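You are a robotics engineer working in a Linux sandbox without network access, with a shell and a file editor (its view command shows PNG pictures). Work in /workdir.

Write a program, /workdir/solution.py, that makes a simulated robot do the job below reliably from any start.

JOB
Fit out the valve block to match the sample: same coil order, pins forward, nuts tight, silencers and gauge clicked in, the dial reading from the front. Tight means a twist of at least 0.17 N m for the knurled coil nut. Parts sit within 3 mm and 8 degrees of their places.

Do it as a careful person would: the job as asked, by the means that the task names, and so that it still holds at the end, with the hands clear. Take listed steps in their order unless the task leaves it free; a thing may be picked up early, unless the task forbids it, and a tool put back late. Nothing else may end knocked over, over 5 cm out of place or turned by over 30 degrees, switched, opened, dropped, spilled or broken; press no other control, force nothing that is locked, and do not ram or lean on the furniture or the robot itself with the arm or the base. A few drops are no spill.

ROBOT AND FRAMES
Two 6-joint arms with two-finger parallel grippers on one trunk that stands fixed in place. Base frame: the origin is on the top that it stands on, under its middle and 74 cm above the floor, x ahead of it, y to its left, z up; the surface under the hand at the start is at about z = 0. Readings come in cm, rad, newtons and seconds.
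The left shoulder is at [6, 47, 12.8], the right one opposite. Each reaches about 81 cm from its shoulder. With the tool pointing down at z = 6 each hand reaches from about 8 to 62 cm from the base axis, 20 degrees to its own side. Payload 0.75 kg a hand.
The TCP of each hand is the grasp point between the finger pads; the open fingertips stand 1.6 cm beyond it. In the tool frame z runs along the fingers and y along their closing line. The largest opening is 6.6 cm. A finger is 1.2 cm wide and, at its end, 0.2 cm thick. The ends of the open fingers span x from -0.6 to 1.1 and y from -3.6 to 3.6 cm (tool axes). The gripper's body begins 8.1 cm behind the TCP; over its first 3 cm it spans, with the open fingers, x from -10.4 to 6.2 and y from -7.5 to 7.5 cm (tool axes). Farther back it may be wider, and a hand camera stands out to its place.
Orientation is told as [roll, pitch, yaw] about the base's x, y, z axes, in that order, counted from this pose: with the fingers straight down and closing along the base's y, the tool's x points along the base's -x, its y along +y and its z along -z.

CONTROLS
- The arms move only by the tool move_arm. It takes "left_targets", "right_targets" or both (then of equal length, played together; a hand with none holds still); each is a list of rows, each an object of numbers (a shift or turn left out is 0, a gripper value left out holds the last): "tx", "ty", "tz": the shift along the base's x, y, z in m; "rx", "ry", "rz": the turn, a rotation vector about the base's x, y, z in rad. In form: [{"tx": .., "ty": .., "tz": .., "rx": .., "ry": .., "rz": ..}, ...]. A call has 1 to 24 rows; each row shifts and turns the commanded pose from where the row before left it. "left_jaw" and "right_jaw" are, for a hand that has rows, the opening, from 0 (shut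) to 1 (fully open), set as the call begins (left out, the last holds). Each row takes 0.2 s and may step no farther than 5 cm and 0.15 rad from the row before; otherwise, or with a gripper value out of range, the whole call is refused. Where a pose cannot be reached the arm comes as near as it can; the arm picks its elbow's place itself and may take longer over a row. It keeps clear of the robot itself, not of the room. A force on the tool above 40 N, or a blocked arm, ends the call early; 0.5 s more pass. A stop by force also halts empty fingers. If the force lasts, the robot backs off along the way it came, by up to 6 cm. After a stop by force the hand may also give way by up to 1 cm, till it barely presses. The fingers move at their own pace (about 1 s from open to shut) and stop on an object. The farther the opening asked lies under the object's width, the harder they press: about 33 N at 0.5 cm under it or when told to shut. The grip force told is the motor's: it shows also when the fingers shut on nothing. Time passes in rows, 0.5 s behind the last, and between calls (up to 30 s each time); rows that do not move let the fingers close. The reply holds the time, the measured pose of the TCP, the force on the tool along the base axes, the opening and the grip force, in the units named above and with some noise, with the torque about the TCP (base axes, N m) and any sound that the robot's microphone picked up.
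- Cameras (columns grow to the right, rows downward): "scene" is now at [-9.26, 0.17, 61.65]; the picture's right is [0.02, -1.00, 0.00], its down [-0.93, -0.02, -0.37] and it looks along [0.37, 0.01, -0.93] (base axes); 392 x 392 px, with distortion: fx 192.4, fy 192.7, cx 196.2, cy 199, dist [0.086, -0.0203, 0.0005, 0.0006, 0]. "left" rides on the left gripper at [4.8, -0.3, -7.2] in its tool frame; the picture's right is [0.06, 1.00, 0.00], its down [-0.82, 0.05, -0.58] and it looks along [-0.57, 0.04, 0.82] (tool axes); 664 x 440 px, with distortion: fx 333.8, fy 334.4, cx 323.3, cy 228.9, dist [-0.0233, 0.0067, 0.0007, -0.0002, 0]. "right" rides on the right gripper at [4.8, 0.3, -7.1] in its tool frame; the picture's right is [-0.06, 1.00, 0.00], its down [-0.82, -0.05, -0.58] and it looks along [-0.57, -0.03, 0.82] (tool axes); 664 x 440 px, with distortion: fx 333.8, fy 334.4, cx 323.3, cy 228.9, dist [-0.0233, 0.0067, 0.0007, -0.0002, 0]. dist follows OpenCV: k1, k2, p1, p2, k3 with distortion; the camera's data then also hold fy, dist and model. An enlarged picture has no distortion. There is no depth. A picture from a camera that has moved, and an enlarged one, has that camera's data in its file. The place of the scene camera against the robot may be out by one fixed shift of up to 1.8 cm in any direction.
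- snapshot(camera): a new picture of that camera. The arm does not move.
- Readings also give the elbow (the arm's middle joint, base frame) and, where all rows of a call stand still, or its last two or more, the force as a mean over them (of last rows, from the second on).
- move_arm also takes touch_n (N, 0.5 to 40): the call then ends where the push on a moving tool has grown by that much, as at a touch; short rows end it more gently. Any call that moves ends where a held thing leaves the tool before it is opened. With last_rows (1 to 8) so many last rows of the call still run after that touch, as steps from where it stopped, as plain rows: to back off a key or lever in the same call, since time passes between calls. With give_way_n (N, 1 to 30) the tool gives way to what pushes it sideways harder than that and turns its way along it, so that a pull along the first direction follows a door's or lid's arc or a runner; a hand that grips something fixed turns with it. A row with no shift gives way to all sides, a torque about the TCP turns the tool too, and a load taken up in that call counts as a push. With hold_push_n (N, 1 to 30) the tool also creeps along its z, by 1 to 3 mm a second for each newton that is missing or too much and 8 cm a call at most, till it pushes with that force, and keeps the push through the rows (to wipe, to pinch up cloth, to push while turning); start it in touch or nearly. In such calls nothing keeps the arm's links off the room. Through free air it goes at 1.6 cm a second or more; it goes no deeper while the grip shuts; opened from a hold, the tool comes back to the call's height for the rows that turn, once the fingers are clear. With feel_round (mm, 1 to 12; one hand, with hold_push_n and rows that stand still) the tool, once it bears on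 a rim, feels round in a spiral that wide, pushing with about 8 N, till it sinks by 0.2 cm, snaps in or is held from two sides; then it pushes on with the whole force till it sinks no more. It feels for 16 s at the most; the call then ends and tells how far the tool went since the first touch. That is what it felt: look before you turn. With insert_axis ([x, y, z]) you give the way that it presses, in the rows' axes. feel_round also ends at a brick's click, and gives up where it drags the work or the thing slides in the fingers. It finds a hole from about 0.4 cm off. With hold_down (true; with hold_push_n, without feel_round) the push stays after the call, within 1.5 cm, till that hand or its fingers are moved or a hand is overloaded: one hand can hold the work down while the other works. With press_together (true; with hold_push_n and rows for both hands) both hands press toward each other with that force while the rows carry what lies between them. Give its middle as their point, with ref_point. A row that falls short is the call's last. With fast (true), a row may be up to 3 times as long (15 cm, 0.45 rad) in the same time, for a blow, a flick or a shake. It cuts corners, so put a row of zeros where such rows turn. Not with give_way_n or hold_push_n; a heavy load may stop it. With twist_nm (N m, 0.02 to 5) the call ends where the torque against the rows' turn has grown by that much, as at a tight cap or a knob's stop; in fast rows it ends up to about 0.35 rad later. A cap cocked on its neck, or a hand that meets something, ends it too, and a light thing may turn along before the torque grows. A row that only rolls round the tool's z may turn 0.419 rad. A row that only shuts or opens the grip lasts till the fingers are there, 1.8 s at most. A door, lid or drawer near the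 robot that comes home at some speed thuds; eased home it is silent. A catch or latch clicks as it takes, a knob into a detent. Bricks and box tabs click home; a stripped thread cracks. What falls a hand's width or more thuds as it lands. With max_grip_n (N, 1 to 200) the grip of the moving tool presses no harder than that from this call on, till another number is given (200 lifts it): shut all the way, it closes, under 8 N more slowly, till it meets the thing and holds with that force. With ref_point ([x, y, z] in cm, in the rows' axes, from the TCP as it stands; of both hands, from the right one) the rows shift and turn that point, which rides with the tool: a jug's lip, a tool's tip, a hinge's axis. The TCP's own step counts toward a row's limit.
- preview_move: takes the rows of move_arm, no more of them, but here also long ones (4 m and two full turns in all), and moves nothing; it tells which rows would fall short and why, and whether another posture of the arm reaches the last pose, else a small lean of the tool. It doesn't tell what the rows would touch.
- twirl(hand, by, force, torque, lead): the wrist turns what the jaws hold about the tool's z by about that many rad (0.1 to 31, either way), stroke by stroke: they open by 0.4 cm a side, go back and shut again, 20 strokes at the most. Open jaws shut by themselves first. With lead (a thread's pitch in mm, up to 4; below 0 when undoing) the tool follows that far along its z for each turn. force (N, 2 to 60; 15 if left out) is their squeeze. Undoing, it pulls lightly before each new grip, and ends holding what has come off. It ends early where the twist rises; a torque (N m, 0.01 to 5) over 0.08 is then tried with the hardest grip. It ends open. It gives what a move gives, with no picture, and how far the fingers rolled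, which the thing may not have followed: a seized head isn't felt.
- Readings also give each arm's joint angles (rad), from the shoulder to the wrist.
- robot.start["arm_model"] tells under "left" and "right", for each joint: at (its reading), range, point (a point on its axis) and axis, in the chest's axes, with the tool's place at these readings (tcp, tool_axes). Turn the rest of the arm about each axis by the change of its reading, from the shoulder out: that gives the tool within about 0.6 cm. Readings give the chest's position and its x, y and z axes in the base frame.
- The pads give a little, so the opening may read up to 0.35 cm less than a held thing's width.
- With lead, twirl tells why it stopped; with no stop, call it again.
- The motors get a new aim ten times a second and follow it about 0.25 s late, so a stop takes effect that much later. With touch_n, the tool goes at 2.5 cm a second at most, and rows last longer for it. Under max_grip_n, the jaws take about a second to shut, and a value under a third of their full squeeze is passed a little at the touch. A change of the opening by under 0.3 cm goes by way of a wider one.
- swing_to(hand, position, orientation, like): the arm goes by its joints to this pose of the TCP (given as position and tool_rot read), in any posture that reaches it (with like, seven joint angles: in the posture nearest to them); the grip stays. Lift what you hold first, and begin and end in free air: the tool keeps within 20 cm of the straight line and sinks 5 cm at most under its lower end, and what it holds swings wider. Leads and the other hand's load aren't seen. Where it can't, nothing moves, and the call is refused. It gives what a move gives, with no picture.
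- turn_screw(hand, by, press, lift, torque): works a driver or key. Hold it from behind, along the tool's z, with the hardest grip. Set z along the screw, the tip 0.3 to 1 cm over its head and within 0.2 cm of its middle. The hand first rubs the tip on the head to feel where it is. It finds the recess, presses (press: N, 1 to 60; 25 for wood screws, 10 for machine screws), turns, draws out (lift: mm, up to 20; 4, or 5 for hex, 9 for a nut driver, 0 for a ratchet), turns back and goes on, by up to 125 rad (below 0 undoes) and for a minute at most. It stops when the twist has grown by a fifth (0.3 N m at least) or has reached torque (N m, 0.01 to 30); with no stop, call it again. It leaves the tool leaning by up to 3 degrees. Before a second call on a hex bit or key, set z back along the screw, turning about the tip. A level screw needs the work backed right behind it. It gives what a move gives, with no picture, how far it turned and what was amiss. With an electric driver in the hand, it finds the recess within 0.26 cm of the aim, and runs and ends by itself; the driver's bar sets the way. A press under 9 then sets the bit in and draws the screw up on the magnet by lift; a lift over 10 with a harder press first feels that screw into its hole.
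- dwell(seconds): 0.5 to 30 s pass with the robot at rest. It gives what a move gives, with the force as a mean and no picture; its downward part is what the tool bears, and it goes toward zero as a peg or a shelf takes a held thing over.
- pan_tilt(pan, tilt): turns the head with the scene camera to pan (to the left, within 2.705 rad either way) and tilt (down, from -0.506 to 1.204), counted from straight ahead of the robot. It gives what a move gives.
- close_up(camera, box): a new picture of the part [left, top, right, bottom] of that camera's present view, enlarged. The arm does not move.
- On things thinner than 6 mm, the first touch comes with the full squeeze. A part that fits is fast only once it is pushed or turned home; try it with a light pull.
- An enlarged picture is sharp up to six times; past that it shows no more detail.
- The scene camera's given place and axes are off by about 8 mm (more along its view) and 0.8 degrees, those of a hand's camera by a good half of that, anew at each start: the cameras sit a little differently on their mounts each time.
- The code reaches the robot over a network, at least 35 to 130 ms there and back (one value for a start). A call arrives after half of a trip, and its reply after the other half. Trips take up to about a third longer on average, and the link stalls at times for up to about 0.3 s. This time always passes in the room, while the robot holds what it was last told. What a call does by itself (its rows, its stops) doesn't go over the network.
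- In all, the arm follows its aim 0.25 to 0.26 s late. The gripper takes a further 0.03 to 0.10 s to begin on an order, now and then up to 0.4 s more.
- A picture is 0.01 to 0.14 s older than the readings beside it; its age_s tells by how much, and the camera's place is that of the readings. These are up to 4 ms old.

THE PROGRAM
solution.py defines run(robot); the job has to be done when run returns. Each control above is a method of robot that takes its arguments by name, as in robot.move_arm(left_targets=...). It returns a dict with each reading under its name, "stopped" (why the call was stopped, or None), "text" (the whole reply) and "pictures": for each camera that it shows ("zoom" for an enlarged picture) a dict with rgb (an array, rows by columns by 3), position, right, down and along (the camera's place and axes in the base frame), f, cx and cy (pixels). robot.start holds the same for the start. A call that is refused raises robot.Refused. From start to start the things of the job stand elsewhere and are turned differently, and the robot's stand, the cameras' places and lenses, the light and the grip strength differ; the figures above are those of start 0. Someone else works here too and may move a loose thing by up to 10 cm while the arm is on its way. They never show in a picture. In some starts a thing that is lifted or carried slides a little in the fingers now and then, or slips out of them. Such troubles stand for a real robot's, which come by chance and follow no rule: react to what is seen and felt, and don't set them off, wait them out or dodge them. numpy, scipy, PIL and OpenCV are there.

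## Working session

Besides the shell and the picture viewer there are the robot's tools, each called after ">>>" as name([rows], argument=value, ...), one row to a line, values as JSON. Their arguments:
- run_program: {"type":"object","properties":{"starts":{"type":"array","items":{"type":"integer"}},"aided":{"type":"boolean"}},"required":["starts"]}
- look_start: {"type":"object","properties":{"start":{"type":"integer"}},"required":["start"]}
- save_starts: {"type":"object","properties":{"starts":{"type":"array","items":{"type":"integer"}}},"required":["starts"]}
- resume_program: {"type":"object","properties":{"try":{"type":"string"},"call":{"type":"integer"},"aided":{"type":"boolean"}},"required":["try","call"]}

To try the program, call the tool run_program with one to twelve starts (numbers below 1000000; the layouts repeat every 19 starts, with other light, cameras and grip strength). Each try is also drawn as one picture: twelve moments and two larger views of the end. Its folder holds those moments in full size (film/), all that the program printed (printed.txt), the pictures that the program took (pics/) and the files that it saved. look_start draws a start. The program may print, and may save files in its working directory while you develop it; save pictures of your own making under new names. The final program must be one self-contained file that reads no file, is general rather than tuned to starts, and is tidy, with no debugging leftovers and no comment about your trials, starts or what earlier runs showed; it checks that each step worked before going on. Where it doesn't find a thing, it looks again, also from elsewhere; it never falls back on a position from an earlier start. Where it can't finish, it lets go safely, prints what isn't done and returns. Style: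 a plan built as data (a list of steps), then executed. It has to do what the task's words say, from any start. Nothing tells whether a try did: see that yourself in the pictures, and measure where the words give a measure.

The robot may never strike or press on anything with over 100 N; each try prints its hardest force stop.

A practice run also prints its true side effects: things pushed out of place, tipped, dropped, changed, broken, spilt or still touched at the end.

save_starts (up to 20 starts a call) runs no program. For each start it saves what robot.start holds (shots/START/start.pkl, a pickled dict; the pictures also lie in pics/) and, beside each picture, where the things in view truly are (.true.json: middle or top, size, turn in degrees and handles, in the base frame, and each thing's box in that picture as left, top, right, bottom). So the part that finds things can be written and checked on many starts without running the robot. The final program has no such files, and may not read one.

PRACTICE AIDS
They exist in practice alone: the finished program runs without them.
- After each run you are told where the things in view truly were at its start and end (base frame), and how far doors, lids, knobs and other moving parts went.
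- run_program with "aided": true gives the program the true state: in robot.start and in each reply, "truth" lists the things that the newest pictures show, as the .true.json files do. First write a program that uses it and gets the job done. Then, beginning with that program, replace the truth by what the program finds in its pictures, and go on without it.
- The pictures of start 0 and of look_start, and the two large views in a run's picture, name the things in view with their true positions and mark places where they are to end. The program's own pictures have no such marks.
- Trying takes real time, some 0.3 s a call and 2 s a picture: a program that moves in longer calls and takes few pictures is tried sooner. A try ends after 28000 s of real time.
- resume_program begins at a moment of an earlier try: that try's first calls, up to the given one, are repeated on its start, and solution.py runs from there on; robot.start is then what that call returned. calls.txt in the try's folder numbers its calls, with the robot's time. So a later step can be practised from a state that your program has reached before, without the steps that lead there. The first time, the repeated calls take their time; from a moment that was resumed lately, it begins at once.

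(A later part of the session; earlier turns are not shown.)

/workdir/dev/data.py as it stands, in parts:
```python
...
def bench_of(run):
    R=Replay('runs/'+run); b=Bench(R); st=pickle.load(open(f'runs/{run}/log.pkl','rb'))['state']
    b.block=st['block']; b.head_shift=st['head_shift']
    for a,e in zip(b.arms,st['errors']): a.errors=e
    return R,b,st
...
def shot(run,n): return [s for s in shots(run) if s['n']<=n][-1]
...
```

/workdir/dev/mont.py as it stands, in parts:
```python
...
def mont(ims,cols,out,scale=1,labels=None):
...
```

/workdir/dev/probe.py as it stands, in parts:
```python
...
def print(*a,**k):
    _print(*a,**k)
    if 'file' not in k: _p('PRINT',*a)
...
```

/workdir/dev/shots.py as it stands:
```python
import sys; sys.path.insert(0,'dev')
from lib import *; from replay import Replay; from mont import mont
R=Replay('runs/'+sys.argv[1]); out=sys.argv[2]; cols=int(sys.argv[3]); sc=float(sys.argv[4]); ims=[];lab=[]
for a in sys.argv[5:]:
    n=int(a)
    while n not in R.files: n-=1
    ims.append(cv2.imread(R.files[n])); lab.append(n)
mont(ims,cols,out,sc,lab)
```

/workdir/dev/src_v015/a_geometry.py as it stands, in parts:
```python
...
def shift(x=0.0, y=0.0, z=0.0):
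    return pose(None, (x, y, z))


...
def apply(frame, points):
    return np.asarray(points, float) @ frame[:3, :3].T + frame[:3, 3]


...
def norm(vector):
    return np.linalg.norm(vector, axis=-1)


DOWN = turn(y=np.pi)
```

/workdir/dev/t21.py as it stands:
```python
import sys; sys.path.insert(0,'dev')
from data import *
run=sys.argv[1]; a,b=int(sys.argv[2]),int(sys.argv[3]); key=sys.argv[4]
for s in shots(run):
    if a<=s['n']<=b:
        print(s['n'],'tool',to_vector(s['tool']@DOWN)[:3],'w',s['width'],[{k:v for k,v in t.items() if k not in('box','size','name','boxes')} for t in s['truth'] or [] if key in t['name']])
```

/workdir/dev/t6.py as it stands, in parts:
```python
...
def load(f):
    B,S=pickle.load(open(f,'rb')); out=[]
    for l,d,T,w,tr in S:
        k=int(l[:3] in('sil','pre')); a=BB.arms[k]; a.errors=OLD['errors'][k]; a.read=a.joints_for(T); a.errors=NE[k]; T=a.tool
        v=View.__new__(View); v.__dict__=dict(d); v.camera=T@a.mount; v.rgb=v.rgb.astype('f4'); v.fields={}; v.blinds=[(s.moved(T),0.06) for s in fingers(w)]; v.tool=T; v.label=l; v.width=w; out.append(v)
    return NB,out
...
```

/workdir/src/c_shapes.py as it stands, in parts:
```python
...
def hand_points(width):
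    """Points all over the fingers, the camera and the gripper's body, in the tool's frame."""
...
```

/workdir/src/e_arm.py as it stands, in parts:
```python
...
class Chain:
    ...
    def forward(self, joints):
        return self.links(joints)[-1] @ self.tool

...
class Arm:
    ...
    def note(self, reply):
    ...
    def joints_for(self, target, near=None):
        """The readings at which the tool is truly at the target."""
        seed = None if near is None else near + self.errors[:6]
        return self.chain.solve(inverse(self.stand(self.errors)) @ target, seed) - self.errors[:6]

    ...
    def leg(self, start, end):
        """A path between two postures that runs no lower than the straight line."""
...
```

```bash
cd /workdir && grep -l "left the tool" runs/*/*.txt; grep -h "left the tool" runs/*/trace.txt runs/*/printed.txt | cut -c1-200 | sort | uniq -c; grep -H "TEXT" runs/016*/trace.txt | grep -v "torque grew\|heard: snap'\]" | cut -c1-260; head -40 runs/017_start10/printed.txt
```

```text
runs/013_start0/printed.txt
runs/013_start0/trace.txt
runs/016_start3/printed.txt
runs/016_start3/trace.txt
      1 262    TEXT move_arm ['stopped in row 12 (left hand): the held thing left the tool; the commanded pose is now the measured one']
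      1 262   perform TROUBLE the left arm was stopped: stopped in row 12 (left hand): the held thing left the tool; the commanded pose is now the measured one
      1 639    TEXT move_arm ['stopped in row 5 (left hand): the held thing left the tool; the commanded pose is now the measured one']
      1 639 PRINT right nut on: the left arm was stopped: stopped in row 5 (left hand): the held thing left the tool; the commanded pose is now the measured one
      1 Not done: left nut (the left arm was stopped: stopped in row 12 (left hand): the held thing left the tool; the commanded pose is now the measured one)
      1 right nut on: the left arm was stopped: stopped in row 5 (left hand): the held thing left the tool; the commanded pose is now the measured one
runs/016_start12/trace.txt:522    TEXT move_arm ['stopped in row 5 (right hand): the force on the tool passed its limit at 40 N (the readings are from after the stop); the commanded pose is now the measured one']
runs/016_start3/trace.txt:639    TEXT move_arm ['stopped in row 5 (left hand): the held thing left the tool; the commanded pose is now the measured one']
[[-3.05433  3.05433]
 [-1.81514  1.22173]
 [ 0.03491  3.10669]
 [-3.05433  3.05433]
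 [-1.8326   2.19911]
 [-3.05433  3.05433]] [[ 6.   47.    8.03]
 [ 6.   47.   12.83]
 [ 0.81 49.07 42.9 ]
 [19.06 41.78 46.61]
 [28.19 38.14 48.46]
 [28.07 38.2  37.98]]
bearing -76 lean 0 yaw rel. radial 0,30..330
  8.0  0.7  2.1  2.7  1.6  8.5  7.6   R   8.0  9.1  1.7  2.0  0.6
  9.5  0.7  0.7  0.7  1.8  3.5  3.0   R   2.6  3.1  1.3  1.4  0.7
 11.0  0.6  2.2  0.7  0.7  3.2  3.0   R   2.6  3.1  0.9  0.9  0.7
 12.5  1.6  1.7  2.2  0.7  3.2  5.6   R   5.3  2.6  0.9  0.9  2.1
 14.0   .   0.9  2.4  0.7  0.7  3.6   R   3.0  4.7  0.5  0.6  1.0
 15.5   .   1.0  2.4  0.3  3.0  1.3   R   0.7  2.7  2.6  0.4  1.5
bearing -76 lean 0.2 yaw rel. radial 0,30..330
  8.0  0.7  1.0  0.4  0.6  0.6  2.8   R   3.5  4.7  0.6  0.6  1.9
  9.5  0.7  2.2  2.2  2.3  2.7  0.6   R   7.2  2.6  2.6  0.3  0.4
 11.0  2.0  2.1  2.2  2.3  2.7  0.5   R   6.9  2.4  2.6  0.3  0.4
 12.5   .   1.5  1.8  2.3  2.6  4.8   R   4.2  1.9  2.4  2.4  1.3
 14.0   .   1.5  1.4  1.5  3.8  2.0   R   1.5  3.4  1.2  1.4  1.3
 15.5   .    .   0.3   .    .    .    R    .    .    .   0.6   . 
bearing -76 lean 0.4 yaw rel. radial 0,30..330
  8.0  0.7  1.3  1.6  1.8  4.0  0.7   R   1.2  3.6  1.7  2.0  0.9
  9.5  0.7  2.0  1.8  1.6  2.2  2.6   R   2.2  2.0  1.8  2.0  2.3
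 11.0  0.4  1.8  1.7  1.6  2.2  2.3   R   1.9  1.9  1.8  2.0  2.3
 12.5   .   0.6  1.1  1.6  1.9  3.5   R   2.9  1.3  1.7  1.7  2.4
 14.0   .    .   1.8  1.6  1.6   .    R    .   1.5  1.3  1.7   . 
 15.5   .    .    .    .    .    .    R    .    .    .    .    . 
bearing -20 lean 0 yaw rel. radial 0,30..330
  8.0  0.6  2.2  3.3  1.6  9.6  8.2   R   8.0  9.3  1.6  3.6  0.8
  9.5  0.6  0.6  0.6  1.8  3.2  2.5   R   2.7  2.8  1.5  1.4  0.4
 11.0  0.4  0.6  0.6  0.4  2.7  2.5   R   2.7  2.8  0.4  2.3  0.4
 12.5  1.9  0.7  2.3  2.3  2.7  6.4   R   5.0  2.7  2.3  2.3  0.4
 14.0   .   2.2  2.0  2.3  2.5  3.9   R   2.6  1.3  2.3  2.3  2.0
 15.5   .    .   1.4  2.1  4.3  1.8   R    .   3.8  2.1  2.0  1.6
bearing -20 lean 0.2 yaw rel. radial 0,30..330
```

```bash
cd /workdir && for s in 5 9 12; do echo "== $s"; grep -v "      roll" runs/016_start$s/trace.txt | cut -c1-200 | grep -B6 -A7 "PRINT.*\(should be\|stopped\|clear\)" ; done
```

```text
== 5
103     confirm 0.59 [-0.01 -0.02 0.04 -0.11 -0.16 -0.21]
103 perform (middle coil on) cpu 47
106   inspect (coil, [25.12 23.63 0.5 0. 0. 18. ]) -> (, [24.99 23.73 0.77 0.5 0.54 8.67])
106   survey coi(25,24) gau(23,-33) nut(16,32) coi(22,35) nut(19,22) nut(17,27) sil(41,-13) sil(41,-17) sil(54,-25 L)
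107   next_move (coil, [24.99 23.73 0.77 0.5 0.54 8.67]) -> (left, [-0. 0. 2.4 0. -0. 0. ], [34.01 1.93 5.2 0. 0. -0.26])
111   sight TROUBLE the coil is not as it should be
111 PRINT middle coil on: the coil is not as it should be
111 recover () cpu 51
124   survey gau(23,-33) nut(16,32) coi(22,35) nut(19,22) nut(17,27) coi(23,30) sil(41,-13) sil(41,-17) sil(54,-25 L)
127   inspect (coil, [23.09 29.6 0.5 0. 0. 18. ]) -> (, [23.1 29.4 0.8 0.53 0.44 10.54])
127   survey coi(23,29) gau(23,-33) nut(16,32) coi(22,35) nut(19,22) nut(17,27) sil(41,-13) sil(41,-17) sil(54,-25 L)
128   next_move (coil, [23.1 29.4 0.8 0.53 0.44 10.54]) -> (left, [-0. 0. 2.4 0. -0. 0. ], [34.01 1.93 5.2 0. 0. -0.26])
132   sight (left, coil) -> [23.1 29.43 0.85 0.04 0.05 10.38]
134   sight (left, coil) -> [23.07 29.43 0.82 0.05 0.52 10.46]
== 9
74 block [17.83 7.09 2.4 0. 0. 0.3 ] 16
74 perform (left coil on) cpu 39
77   inspect (coil, [ 27.12 32.95 0.5 0. 0. -18. ]) -> (, [26.96 32.84 0.8 -0.04 0.19 -9.06])
77   survey coi(29,40) coi(27,26) coi(27,33) nut(21,35) nut(19,30) nut(22,40) sil(10,-11) sil(9,-16) gau(8,-22)
78   next_move (coil, [26.96 32.84 0.8 -0.04 0.19 -9.06]) -> (left, [-0. 0. 2.4 0. -0. 0. ], [24.4 12.32 5.2 0. 0. 0.3 ])
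82   sight TROUBLE the coil is not as it should be
82 PRINT left coil on: the coil is not as it should be
82 recover () cpu 43
95   survey coi(27,27) coi(29,40) nut(21,35) nut(19,30) nut(22,40) coi(24,32) sil(10,-11) sil(9,-16) gau(8,-22)
98   inspect (coil, [24.05 32.29 0.5 0. 0. 0. ]) -> (, [24.04 32.02 0.76 0.52 0.21 -5.61])
98   survey coi(24,32) nut(19,30) coi(27,26) coi(29,40) nut(21,35) nut(22,40) sil(10,-11) sil(9,-16) gau(8,-22)
99   next_move (coil, [24.04 32.02 0.76 0.52 0.21 -5.61]) -> (left, [-0. 0. 2.4 0. -0. 0. ], [24.4 12.32 5.2 0. 0. 0.3 ])
103   sight (left, coil) -> [23.99 32.06 0.83 0.37 1.16 -5.54]
105   sight (left, coil) -> [24. 32.07 0.84 0.21 1.11 -5.57]
--
479     confirm 0.60 [-0.01 0. -0.02 0.76 -0.27 2.33]
479 perform (left silencer in) cpu 86
483   inspect (silencer, [ 10.1 -11.42 0.5 0. 0. 0. ]) -> (, [ 9.65 -12.1 3.17 -1.23 -0.41 2.68])
483   survey sil(10,-11) sil(9,-16) gau(8,-22)
485   next_move (silencer, [ 9.65 -12.1 3.17 -1.23 -0.41 2.68]) -> (left, [ 0.04 -0.09 4.14 -8.44 -12.63 -67.14], [17.8 13.29 0.9 0. 0. 0.3 ])
489   sight TROUBLE the silencer is not as it should be
489 PRINT left silencer in: the silencer is not as it should be
489 recover () cpu 93
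502   survey sil(10,-11) sil(9,-16) gau(8,-22)
505   inspect (silencer, [ 10.1 -11.42 0.5 0. 0. 0. ]) -> (, [ 10.04 -11.48 0.81 0.17 -0.15 2.3 ])
505   survey sil(10,-11) sil(9,-16) gau(8,-22)
507   next_move (silencer, [ 10.04 -11.48 0.81 0.17 -0.15 2.3 ]) -> (left, [ 0.04 -0.09 4.14 -8.44 -12.63 -67.14], [17.8 13.29 0.9 0. 0. 0.3 ])
511   sight (left, silencer) -> [ 10. -11.49 0.65 -0.06 -0.02 2.3 ]
513   sight (left, silencer) -> [ 10.01 -11.46 0.64 0.03 0.08 2.3 ]
--
625       push to z 4.58 off [0. 0. 0.36] F [ 0.6 2.3 -2. ] w 3.84
626    TEXT move_arm ['heard: snap']
626       push to z 4.33 off [ 0.05 -0.01 0.5 ] F [-1.2 -6.6 9.2] w 3.84
630     confirm 0.93 [ 0. -0.03 0.01 -0.16 -0.09 -0.21]
630 recover () cpu 152
631   recover TROUBLE a pose is out of reach
631 PRINT While getting the hands clear: a pose is out of reach
631 PRINT Done.
631 PRINT calls 631 real 1787 cpu 152
== 12
121     confirm 0.59 [ 0. 0.03 0.01 0.14 -0.03 -0.14]
121 perform (middle coil on) cpu 54
124   inspect (coil, [ 8.9 20.32 0.5 0. 0. 18. ]) -> (, [ 8.85 20.49 0.93 0.01 -0.18 9.62])
124   survey coi(9,20) nut(2,19) nut(1,24) coi(6,31) nut(0,31) sil(14,-9 L) gau(16,-25) sil(16,-19)
125   next_move (coil, [ 8.85 20.49 0.93 0.01 -0.18 9.62]) -> (left, [-0. 0. 2.4 0. -0. 0. ], [18.73 2.04 5.2 0. 0. -0.17])
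129   sight TROUBLE the coil is not as it should be
129 PRINT middle coil on: the coil is not as it should be
129 recover () cpu 57
142   survey coi(6,26) coi(6,31) nut(3,19) nut(1,24) nut(0,31) sil(14,-9 L) gau(16,-25) sil(16,-19)
145   inspect (coil, [ 6.49 25.8 0.5 0. 0. 0. ]) -> (, [ 6.32 25.74 0.96 0.02 0.16 3.77])
145   survey coi(6,26) nut(1,24) coi(6,31) nut(3,19) nut(0,31) sil(14,-9 L) gau(16,-25) sil(16,-19)
146   next_move (coil, [ 6.32 25.74 0.96 0.02 0.16 3.77]) -> (left, [-0. 0. 2.4 0. -0. 0. ], [18.73 2.04 5.2 0. 0. -0.17])
150   sight (left, coil) -> [ 6.32 25.71 0.85 0.37 1.31 3.81]
152   sight (left, coil) -> [ 6.34 25.72 0.86 0.4 1.4 3.79]
--
511   inspect (silencer, [ 14.49 -8.73 1.3 106.66 34.66 -106.66]) -> (, [ 14.72 -8.9 0.79 107.06 35.22 -106.02])
511   survey sil(15,-9 L) gau(16,-25) sil(16,-19)
514   next_move (silencer, [ 14.72 -8.9 0.79 107.06 35.22 -106.02]) -> (right, [ -0.8 -0. 4.36 0.04 -55.01 0.08], [12.11 -4.14 0.9 0. 0. 44.83])
519   sight (right, silencer) -> [ 14.7 -8.92 0.82 106.78 35.03 -106.35]
521   sight (right, silencer) -> [ 14.49 -8.62 0.78 108.07 33.48 -107.49]
522    TEXT move_arm ['stopped in row 5 (right hand): the force on the tool passed its limit at 40 N (the readings are from after the stop); the commanded pose is now the measured one']
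522 PRINT left silencer in: the right arm was stopped: stopped in row 5 (right hand): the force on the tool passed its limit at 40 N (the readings are from after the stop); the commanded pose is now t
522 recover () cpu 130
537   survey gau(16,-24) sil(16,-18) sil(14,-9 L)
540   inspect (silencer, [ 16.42 -17.7 0.5 0. 0. 0. ]) -> (, [ 16.43 -17.7 0.75 0.04 0.04 2.13])
540   survey sil(16,-18) gau(16,-24) sil(14,-9 L)
541   next_move (silencer, [ 16.43 -17.7 0.75 0.04 0.04 2.13]) -> (right, [-0. -0. 3.8 0. -0. 67.5], [12.15 8.26 0.9 0. 0. 67.33])
545   sight (right, silencer) -> [ 16.49 -17.66 0.72 0.31 -0.07 2.13]
547   sight (right, silencer) -> [ 16.48 -17.68 0.68 0.18 0.02 2.13]
```

```bash
cd /workdir && python dev/t21.py 016_start12 505 540 board | cut -c1-400; python - <<'EOF'
import sys; sys.path.insert(0,'dev')
from data import *
s=shot('016_start12',521); print([t for t in s['truth'] if 'board' in t['name']])
P=apply(s['tool'],hand_points(2.36)); i=np.argsort(P[:,2]); far=[p for p in P[i] if norm(p-s['tool'][:3,3])>4][:8]; print(np.array(far)); print(s['tool'])
R,b,st=bench_of('016_start9')
for n in (629,630,631):
    print(R.log[n-1][0],{k:v for k,v in R.log[n-1][2].items() if 'position' in k or 'joint' in k or 'rot' in k})
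EOF
python dev/shots.py 016_start12 v/a.png 3 0.8 511 519 521 528 529 530; grep -n "" runs/013_start0/trace.txt | grep -B12 -A3 "left the tool" | cut -c1-200 | head -30
```

```text
506 tool [18.703 -3.1   14.493] w 4.23 [{'centre': [15.5, -21.0, 1.1], 'yaw': -88.0, 'tilt': 0, 'foot_top_z': [0.0, 2.2]}, {'centre': [4.1, 24.0, 0.4], 'yaw': -75.0, 'tilt': 0, 'foot_top_z': [0.0, 0.8]}]
511 tool [ 11.279 -11.12   15.481] w 4.23 [{'centre': [15.5, -21.0, 1.1], 'yaw': -88.0, 'tilt': 0, 'foot_top_z': [0.0, 2.2]}, {'centre': [4.1, 24.0, 0.4], 'yaw': -75.0, 'tilt': 0, 'foot_top_z': [0.0, 0.8]}]
519 tool [  9.948 -12.527   4.061] w 2.35 [{'centre': [15.5, -21.0, 1.1], 'yaw': -88.0, 'tilt': 0, 'foot_top_z': [0.0, 2.2]}, {'centre': [4.1, 24.0, 0.4], 'yaw': -75.0, 'tilt': 0, 'foot_top_z': [0.0, 0.8]}]
521 tool [ 10.561 -10.937   3.564] w 2.4 [{'centre': [15.7, -19.9, 1.1], 'yaw': -90.0, 'tilt': 0, 'foot_top_z': [0.0, 2.2]}, {'centre': [4.1, 24.0, 0.4], 'yaw': -75.0, 'tilt': 0, 'foot_top_z': [0.0, 0.8]}]
540 tool [ 16.336 -17.517  15.053] w 2.41 [{'centre': [15.8, -19.2, 1.1], 'yaw': -92.0, 'tilt': 0, 'foot_top_z': [0.0, 2.2]}, {'centre': [4.1, 24.0, 0.4], 'yaw': -75.0, 'tilt': 0, 'foot_top_z': [0.0, 0.8]}]
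[{'name': 'kit board', 'centre': [15.7, -19.9, 1.1], 'size': [17.0, 8.0, 2.2], 'yaw': -90.0, 'tilt': 0, 'foot_top_z': [0.0, 2.2]}, {'name': 'kit board', 'centre': [4.1, 24.0, 0.4], 'size': [17.0, 13.0, 0.8], 'yaw': -75.0, 'tilt': 0, 'foot_top_z': [0.0, 0.8]}]
[[  4.689 -24.919   3.738]
 [  3.165 -22.938   3.773]
 [  1.641 -20.956   3.809]
 [  0.117 -18.975   3.844]
 [ -1.407 -16.993   3.879]
 [ -2.931 -15.012   3.915]
 [ -4.455 -13.03    3.95 ]
 [  6.019 -23.919   4.978]]
[[  0.641   0.61    0.467  10.561]
 [  0.482  -0.793   0.373 -10.937]
 [  0.597  -0.014  -0.802   3.564]
 [  0.      0.      0.      1.   ]]
move_arm {'left_position': [30.06, 46.49, 28.68], 'left_tool_rot': [-0.047, 0.019, -0.003], 'left_joint angles': [-0.017, -0.36, 0.0, 1.74, 0.047, 1.782, -0.01], 'right_position': [17.81, 6.16, 14.5], 'right_tool_rot': [-0.023, 0.051, 0.81], 'right_joint angles': [1.349, 0.827, 0.0, 0.553, 0.007, 1.817, 0.539], "right joints allow a turn about the tool's z of": [2.443, -3.491], 'chest position': [-0.02, 0.0, 12.81]}
close_up {}
move_arm {'left_position': [30.06, 46.49, 28.68], 'left_tool_rot': [-0.047, 0.019, -0.003], 'left_joint angles': [-0.017, -0.36, 0.0, 1.74, 0.047, 1.782, -0.01], 'right_position': [17.81, 6.17, 14.5], 'right_tool_rot': [-0.021, 0.051, 0.81], 'right_joint angles': [1.349, 0.827, 0.0, 0.552, 0.009, 1.819, 0.539], "right joints allow a turn about the tool's z of": [2.443, -3.491], 'chest position': [-0.02, 0.0, 12.81]}
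38:185   sight (left, nut, [ 8.42 24.09  0.59 -1.64  0.18  0.83]) -> [ 8.43 24.14  0.6  -1.37 -0.11 -0.17]
39:191     aim block 36 0.78 [ 0.03 -0.04 -0.01  0.04  0.11  0.02] held [ 0.06  0.   -1.9   0.35  0.02 89.53] change [-0.12  0.    0.09 -0.2   0.07  0.03]
40:201   put (left, [28.44  1.88  8.2   0.    0.   89.42], 1.20) -> [28.41  1.84 10.09 -0.18 -0.12 -0.56]
41:205   free_roll (left, [28.44  1.88 10.1  -0.   -0.   -0.16]) -> (-2.80, 2.80)
42:209     stroke F [-1.9  2.6 -1.7] tw 0.04 w 2.3
43:217     stroke F [ 2.4 -2.5 -2.2] tw 0.05 w 2.27
44:224     stroke F [-1.6  0.1 -4.1] tw 0.05 w 2.27
45:230     stroke F [ 1.  -2.6  2.6] tw 0.04 w 2.29
46:237     stroke F [-1.5  1.5  0.7] tw 0.01 w 2.34
47:244     stroke F [ 0.4 -3.5 -4. ] tw 0.0 w 2.26
48:249     stroke F [-1.1  3.1 -0.2] tw 0.02 w 2.3
49:255     stroke F [ 2.4 -1.6 -0.4] tw 0.13 w 2.03
50:262    TEXT move_arm ['stopped in row 12 (left hand): the held thing left the tool; the commanded pose is now the measured one']
51:262   perform TROUBLE the left arm was stopped: stopped in row 12 (left hand): the held thing left the tool; the commanded pose is now the measured one
52:266 perform (middle nut) cpu 60
53:269   inspect (nut, [11.16 19.89  0.5   0.    0.    0.  ]) -> [11.3  19.93  0.73 -1.75  0.44  4.76]
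54:270   choose (nut, [11.3  19.93  0.73 -1.75  0.44  4.76], [28.38 -3.32  8.2   0.    0.   -0.59]) -> (left, [  0.     0.     1.9   -0.    -0.   -90.01], [28.38 -3.32  8.2   0.    0.   21.92])
```

View /workdir/v/a.png

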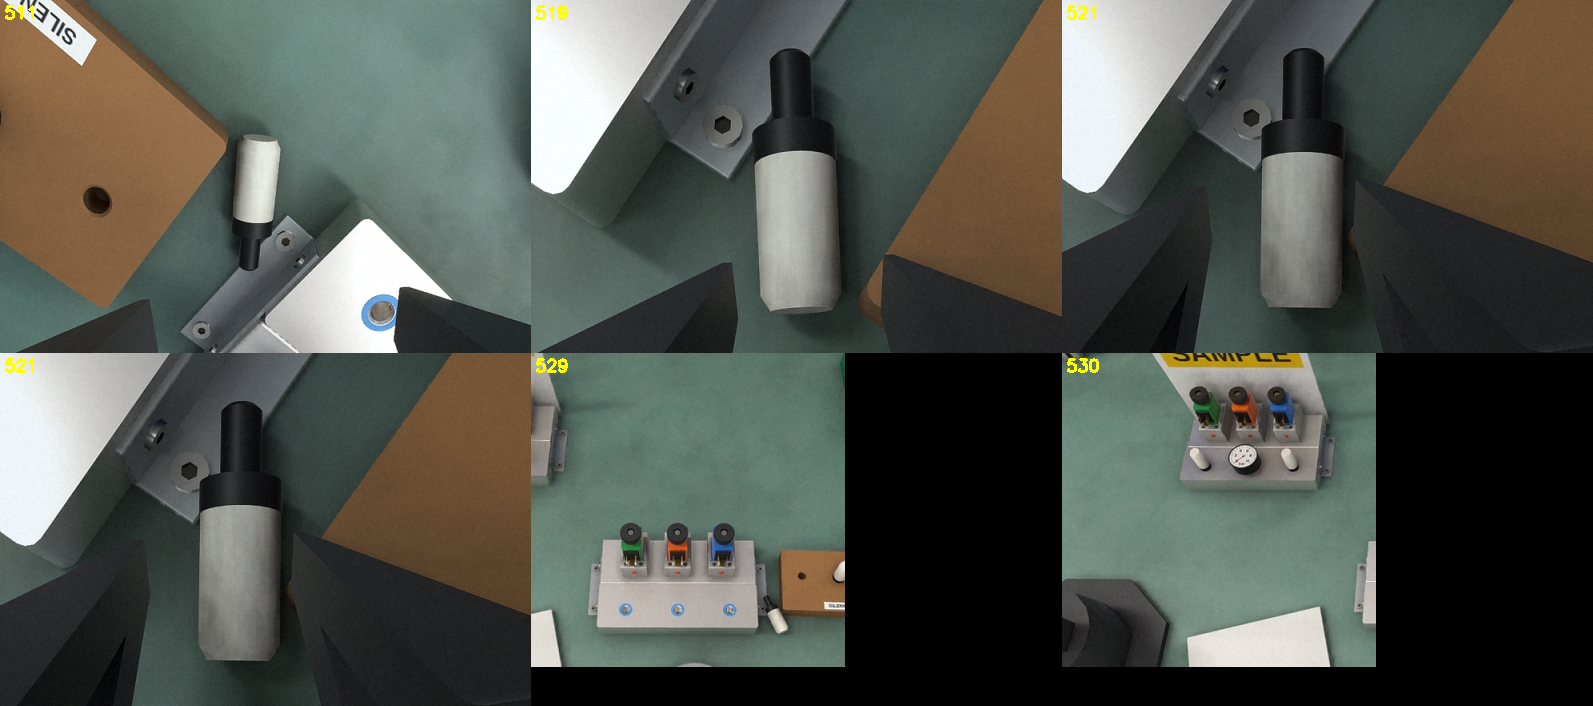

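```bash
cd /workdir && cat dev/tiles.py dev/t12.py dev/mont.py; ls shots | head -50; ls runs
```

```text
import sys,pickle,time,json; sys.path.insert(0,'dev')
from lib import *; from mont import mont
def layouts(only=None):
    for f in sorted(glob.glob('runs/00[78]_start*'),key=lambda f:int(f.split('start')[1])):
        n=int(f.split('start')[1])
        if only and n not in only: continue
        T=pickle.load(open(f+'/tiles.pkl','rb')); V=[View(p) for p in T['tiles']]
        truth=json.load(open(f'shots/{n}/pics/000_scene.true.json'))['things']
        yield n,V,truth
from tiles import *
import types
for n,V,truth in layouts([int(a) for a in sys.argv[1:]]):
    t0=time.time(); J=Job.__new__(Job); J.kinds=[NUT,SILENCER,GAUGE]; J.fitted=[]; J.loose=[]
    J.bench=types.SimpleNamespace(other_views=lambda:[],head_view=lambda x,y,h:min(V,key=lambda v:norm(v.project(np.array([x,y,2.]))-v.size/2)))
    sample,colours=J.read_sample(V); J.landmarks=[s.moved(sample) for s in SAMPLE_ROOM]; J.kinds+=[coil(c) for c in colours]; J.survey(V)
    print(n,' '.join('%s(%.0f,%.0f%s)'%(p.name[:3],f[0,3],f[1,3],'' if f[2,2]>.9 else ' L') for p,f in J.loose),round(time.time()-t0))
import sys,cv2,numpy as np
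def mont(ims,cols,out,scale=1,labels=None):
    ims=[cv2.resize(i,None,fx=scale,fy=scale,interpolation=cv2.INTER_CUBIC if scale>1 else cv2.INTER_AREA) if scale!=1 else i for i in ims]
    H=max(i.shape[0] for i in ims);W=max(i.shape[1] for i in ims)
    rows=(len(ims)+cols-1)//cols
    o=np.zeros((rows*H,cols*W,3),np.uint8)
    for k,i in enumerate(ims):
        if i.ndim==2: i=np.dstack([i]*3)
        o[k//cols*H:k//cols*H+i.shape[0],k%cols*W:k%cols*W+i.shape[1]]=i
        if labels: cv2.putText(o,str(labels[k]),(k%cols*W+4,k//cols*H+18),0,0.55,(0,255,255),2)
    cv2.imwrite(out,o)
if __name__=='__main__':
    out,cols,scale=sys.argv[1],int(sys.argv[2]),float(sys.argv[3])
    fs=sys.argv[4:]
    mont([cv2.imread(f) for f in fs],cols,out,scale,[f.split('/')[-1][:-4] for f in fs])
0
1
10
11
12
13
14
15
16
17
18
2
3
4
5
6
7
8
9
002_start1
003_start0
004_start0
005_start0
006_start0
007_start0
007_start1
007_start2
007_start3
007_start4
007_start5
007_start6
007_start7
007_start8
007_start9
008_start10
008_start12
008_start13
008_start16
008_start17
009_start0
010_start0
011_start0
012_start0
013_start0
014_start0
015_start0
015_start12
015_start16
015_start4
016_start1
016_start10
016_start11
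016_start12
016_start16
016_start2
016_start3
016_start5
016_start6
016_start7
016_start8
016_start9
017_start10
```

```bash
cd /workdir && python - <<'EOF'
import sys,json; sys.path.insert(0,'dev')
from lib import *; from mont import mont
ims=[]
for n in range(19):
    im=cv2.imread(f'shots/{n}/pics/000_scene.png'); ims.append(im[40:340])
    T=json.load(open(f'shots/{n}/pics/000_scene.true.json'))['things']
    print(n,[(t['centre'][:2],t['yaw'],t['size']) for t in T if 'board' in t['name'] and t['size'][2]>2], [(t['name'][:3],t['centre'],t['tilt']) for t in T if t['name'] in('silencer','pressure gauge')],{t['name'] for t in T if not any(k in t['name'] for k in('coil','board','silencer','gauge'))})
mont(ims,5,'v/a.png',0.9,list(range(19)))
EOF
```

```text
0 [([24.6, -26.5], -106.0, [17.0, 8.0, 2.2])] [('sil', [26.7, -20.9, 3.2], 0), ('sil', [25.5, -25.2, 3.2], 0), ('pre', [23.9, -31.0, 2.7], 0)] {'green parts bin'}
1 [([16.5, -20.2], -119.0, [17.0, 8.0, 2.2])] [('sil', [19.9, -15.2, 3.2], 0), ('sil', [17.7, -19.1, 3.2], 0), ('pre', [13.5, -29.7, 2.0], 0)] {'green parts bin'}
2 [([20.3, -10.8], -61.0, [17.0, 8.0, 2.2])] [('sil', [17.8, -5.3, 3.2], 0), ('sil', [20.0, -9.3, 3.2], 0), ('pre', [20.4, -32.5, 2.0], 0)] set()
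3 [] [('sil', [4.4, -13.5, 3.2], 0), ('sil', [4.5, -18.0, 3.2], 0), ('pre', [4.5, -24.0, 2.7], 0)] {'green parts bin'}
4 [([33.2, -20.3], -77.0, [17.0, 8.0, 2.2])] [('sil', [32.3, -14.4, 3.2], 0), ('sil', [33.4, -18.7, 3.2], 0), ('pre', [34.7, -24.6, 2.7], 0)] {'green parts bin'}
5 [([40.3, -18.6], -86.0, [17.0, 8.0, 2.2])] [('sil', [40.4, -12.6, 3.2], 0), ('sil', [40.7, -17.1, 3.2], 0), ('pre', [22.3, -33.5, 2.0], 0)] set()
6 [([11.8, -22.6], -87.0, [17.0, 8.0, 2.2])] [('sil', [12.0, -16.6, 3.2], 0), ('sil', [12.2, -21.1, 3.2], 0), ('pre', [12.5, -27.1, 2.7], 0)] {'green parts bin'}
7 [([27.0, -20.2], -98.0, [17.0, 8.0, 2.2])] [('sil', [12.7, -8.6, 2.7], 0), ('sil', [27.7, -18.7, 3.2], 0), ('pre', [26.9, -24.7, 2.7], 0)] {'green parts bin'}
8 [] [('sil', [12.1, -12.5, 3.2], 0), ('sil', [12.5, -17.0, 3.2], 0), ('pre', [22.5, -27.9, 2.0], 0)] {'green parts bin'}
9 [] [('sil', [9.0, -11.5, 3.2], 0), ('sil', [7.8, -15.9, 3.2], 0), ('pre', [6.2, -21.7, 2.7], 0)] {'green parts bin'}
10 [([20.5, -18.9], -125.0, [17.0, 8.0, 2.2])] [('sil', [24.4, -14.3, 3.2], 0), ('sil', [21.8, -18.0, 3.2], 0), ('pre', [14.5, -27.2, 2.0], 0)] {'green parts bin'}
11 [([10.8, -23.0], -110.0, [17.0, 8.0, 2.2])] [('sil', [35.2, -8.1, 2.5], 0), ('sil', [11.8, -21.8, 3.2], 0), ('pre', [9.7, -27.4, 2.7], 0)] set()
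12 [([15.5, -21.0], -88.0, [17.0, 8.0, 2.2])] [('sil', [12.5, -10.4, 0.8], 90), ('sil', [15.9, -19.5, 3.2], 0), ('pre', [16.1, -25.5, 2.7], 0)] {'green parts bin'}
13 [([8.5, -20.3], -57.0, [17.0, 8.0, 2.2])] [('sil', [29.0, -20.1, 2.5], 0), ('sil', [8.1, -18.7, 3.2], 0), ('pre', [13.0, -28.8, 2.0], 0)] {'green parts bin'}
14 [] [('sil', [4.2, -9.2, 3.2], 0), ('sil', [5.0, -13.6, 3.2], 0), ('pre', [7.1, -24.2, 2.0], 0)] {'green parts bin'}
15 [([17.5, -24.0], -79.0, [17.0, 8.0, 2.2])] [('sil', [16.8, -18.1, 3.2], 0), ('sil', [17.7, -22.5, 3.2], 0), ('pre', [18.9, -28.4, 2.7], 0)] {'green parts bin'}
16 [([28.0, 21.9], 104.0, [17.0, 8.0, 2.2])] [('sil', [29.0, 15.9, 3.2], 0), ('sil', [27.9, 20.3, 3.2], 0), ('pre', [10.4, 25.8, 2.0], 0)] set()
17 [([35.0, -18.7], -120.0, [17.0, 8.0, 2.2])] [('sil', [15.9, -18.5, 2.5], 0), ('sil', [36.2, -17.6, 3.2], 0), ('pre', [33.3, -22.8, 2.7], 0)] {'green parts bin'}
18 [([26.1, -27.1], -111.0, [17.0, 8.0, 2.2])] [('sil', [28.7, -21.7, 3.2], 0), ('sil', [27.1, -25.9, 3.2], 0), ('pre', [12.7, -30.6, 2.0], 0)] {'green parts bin'}
```

View /workdir/v/a.png

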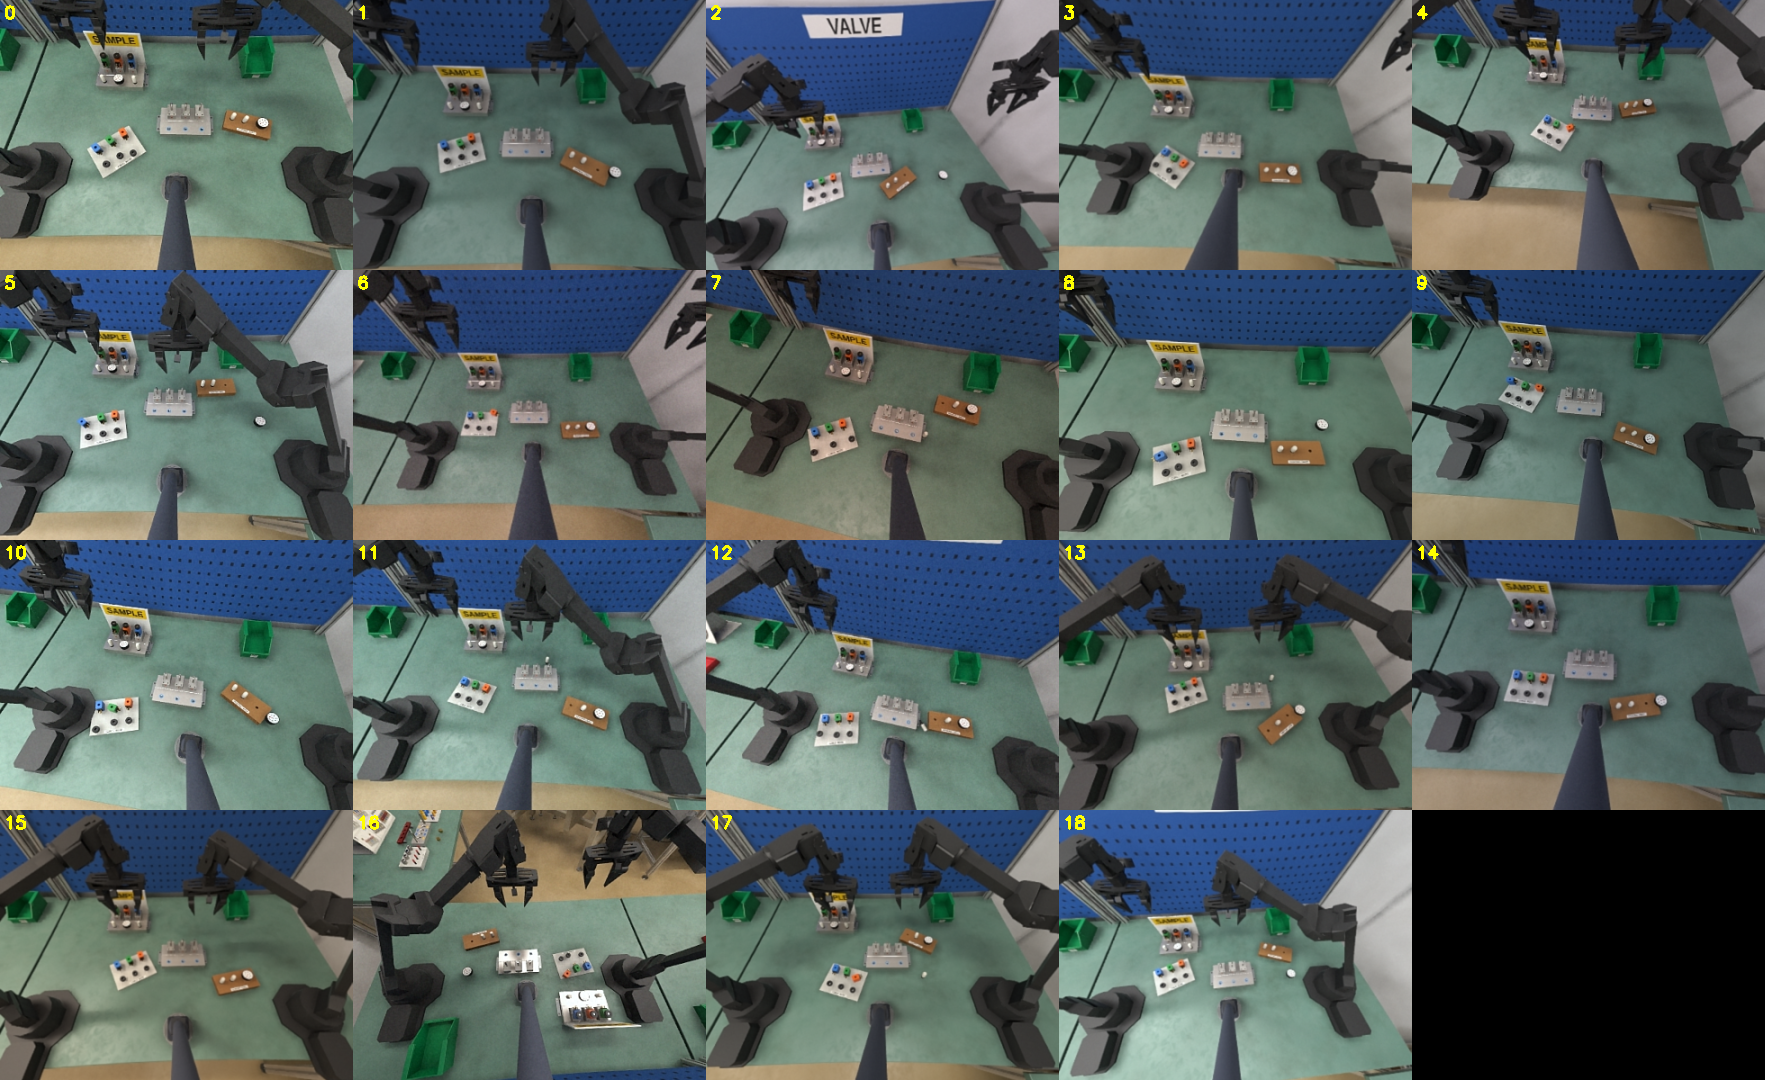

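```bash
cd /workdir && python - <<'EOF'
import sys; sys.path.insert(0,'dev')
from data import *
R,b,st=bench_of('016_start3')
for n in (614,615,616,621,622,623,631,632,637,638,639,640):
    name,k,r=R.log[n-1]; print(n,name,len(k.get('left_targets',[])),r.get('clock'),r.get('left_position'),r.get('left_wrist_force'),r.get('left_gripper_width'),r.get('left_grasp_force'))
print(R.log[638][2]['text'][:900])
# parking failure
R,b,st=bench_of('016_start9'); a=b.arms[1]; a.note(R.log[630][2]); print(a.read,a.errors[:6])
place=shift(*a.chain.foot+(25,0),28)@DOWN; end=a.joints_for(place); print(end)
try: a.leg(a.read,end)
except Trouble as t: print('leg',t)
for sh in np.linspace(0,1,8): print(a.chain.forward(a.read+sh*(end-a.read))[:3,3])
EOF
```

```text
614 move_arm 3 803.8 [18.93, 1.49, 12.01] [1.1, -6.4, -1.3] 2.24 22.7
615 move_arm 7 805.8 [18.94, 1.32, 11.26] [-0.1, 2.4, 11.8] 2.24 23.0
616 move_arm 5 807.4 [19.03, 1.44, 13.44] [-0.4, -0.7, -3.8] 2.24 22.9
621 move_arm 3 812.8 [18.95, 1.45, 12.07] [-1.7, 9.5, -2.6] 2.24 23.3
622 move_arm 7 814.8 [18.91, 1.31, 11.29] [0.7, 0.1, 15.0] 2.24 22.8
623 move_arm 5 816.5 [18.89, 1.71, 13.67] [0.3, -1.1, -4.4] 2.24 23.3
631 move_arm 6 826.3 [18.9, 1.35, 11.23] [-0.3, -1.5, 13.9] 2.24 22.5
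632 move_arm 5 827.9 [19.13, 1.56, 13.55] [0.5, 0.3, -4.1] 2.24 23.2
637 move_arm 3 833.2 [19.05, 1.5, 11.71] [1.9, -7.3, -0.8] 2.24 23.0
638 move_arm 6 835.0 [19.0, 1.41, 11.21] [-0.5, -0.3, 15.4] 2.24 23.2
639 move_arm 5 836.8 [18.82, 1.46, 13.59] [-1.1, 4.3, -1.1] 0.0 16.5
640 move_arm 5 839.0 [18.8, 1.36, 13.58] [0.9, -1.1, 1.3] 3.81 0.0
clock: 836.8
left_position: [18.82, 1.46, 13.59]
left_tool_rot: [0.023, -0.078, 0.0]
left_wrist_force: [-1.1, 4.3, -1.1]
left_wrist_torque: [-0.16, 0.06, 0.02]
left_gripper_width: 0.0
left_grasp_force: 16.5
left_joint angles: [1.332, 0.419, 0.0, 1.295, -0.082, 1.431, 1.342]
left_elbow: [10.21, 29.9, 37.81]
right_position: [29.0, -47.32, 28.6]
right_tool_rot: [-0.016, 0.068, 0.023]
right_wrist_force: [-0.2, -0.8, -0.1]
right_wrist_torque: [0.0, 0.0, -0.03]
right_gripper_width: 6.6
right_grasp_force: 0.1
right_joint angles: [0.0, -0.363, 0.0, 1.749, -0.017, 1.827, -0.026]
right_elbow: [0.9, -47.0, 43.01]
left joints allow a turn about the tool's z of: [4.363, -1.571]
chest position: [0.01, 0.0, 12.79]
chest axes: [[1.0, 0.0, 0.0], [0.0, 1.0, 0.0], [0.0, 0.0, 1.0]]
head pan, tilt: [0.002, 1.199]
stopped in row 5 (left hand): the held thing left the tool; the commanded pose is now the measur
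[1.349 0.827 0.553 0.009 1.817 0.539] [ 0.009 -0.008  0.006 -0.016 -0.062  0.018]
[-0.013 -0.349  1.749  0.015  1.798 -0.023]
[17.81  6.17 14.5 ]
[26.63   0.123 18.557]
[33.231 -7.757 22.049]
[ 37.251 -16.676  24.874]
[ 38.605 -25.789  26.95 ]
[ 37.488 -34.296  28.217]
[ 34.332 -41.531  28.637]
[ 29.744 -47.032  28.195]
```

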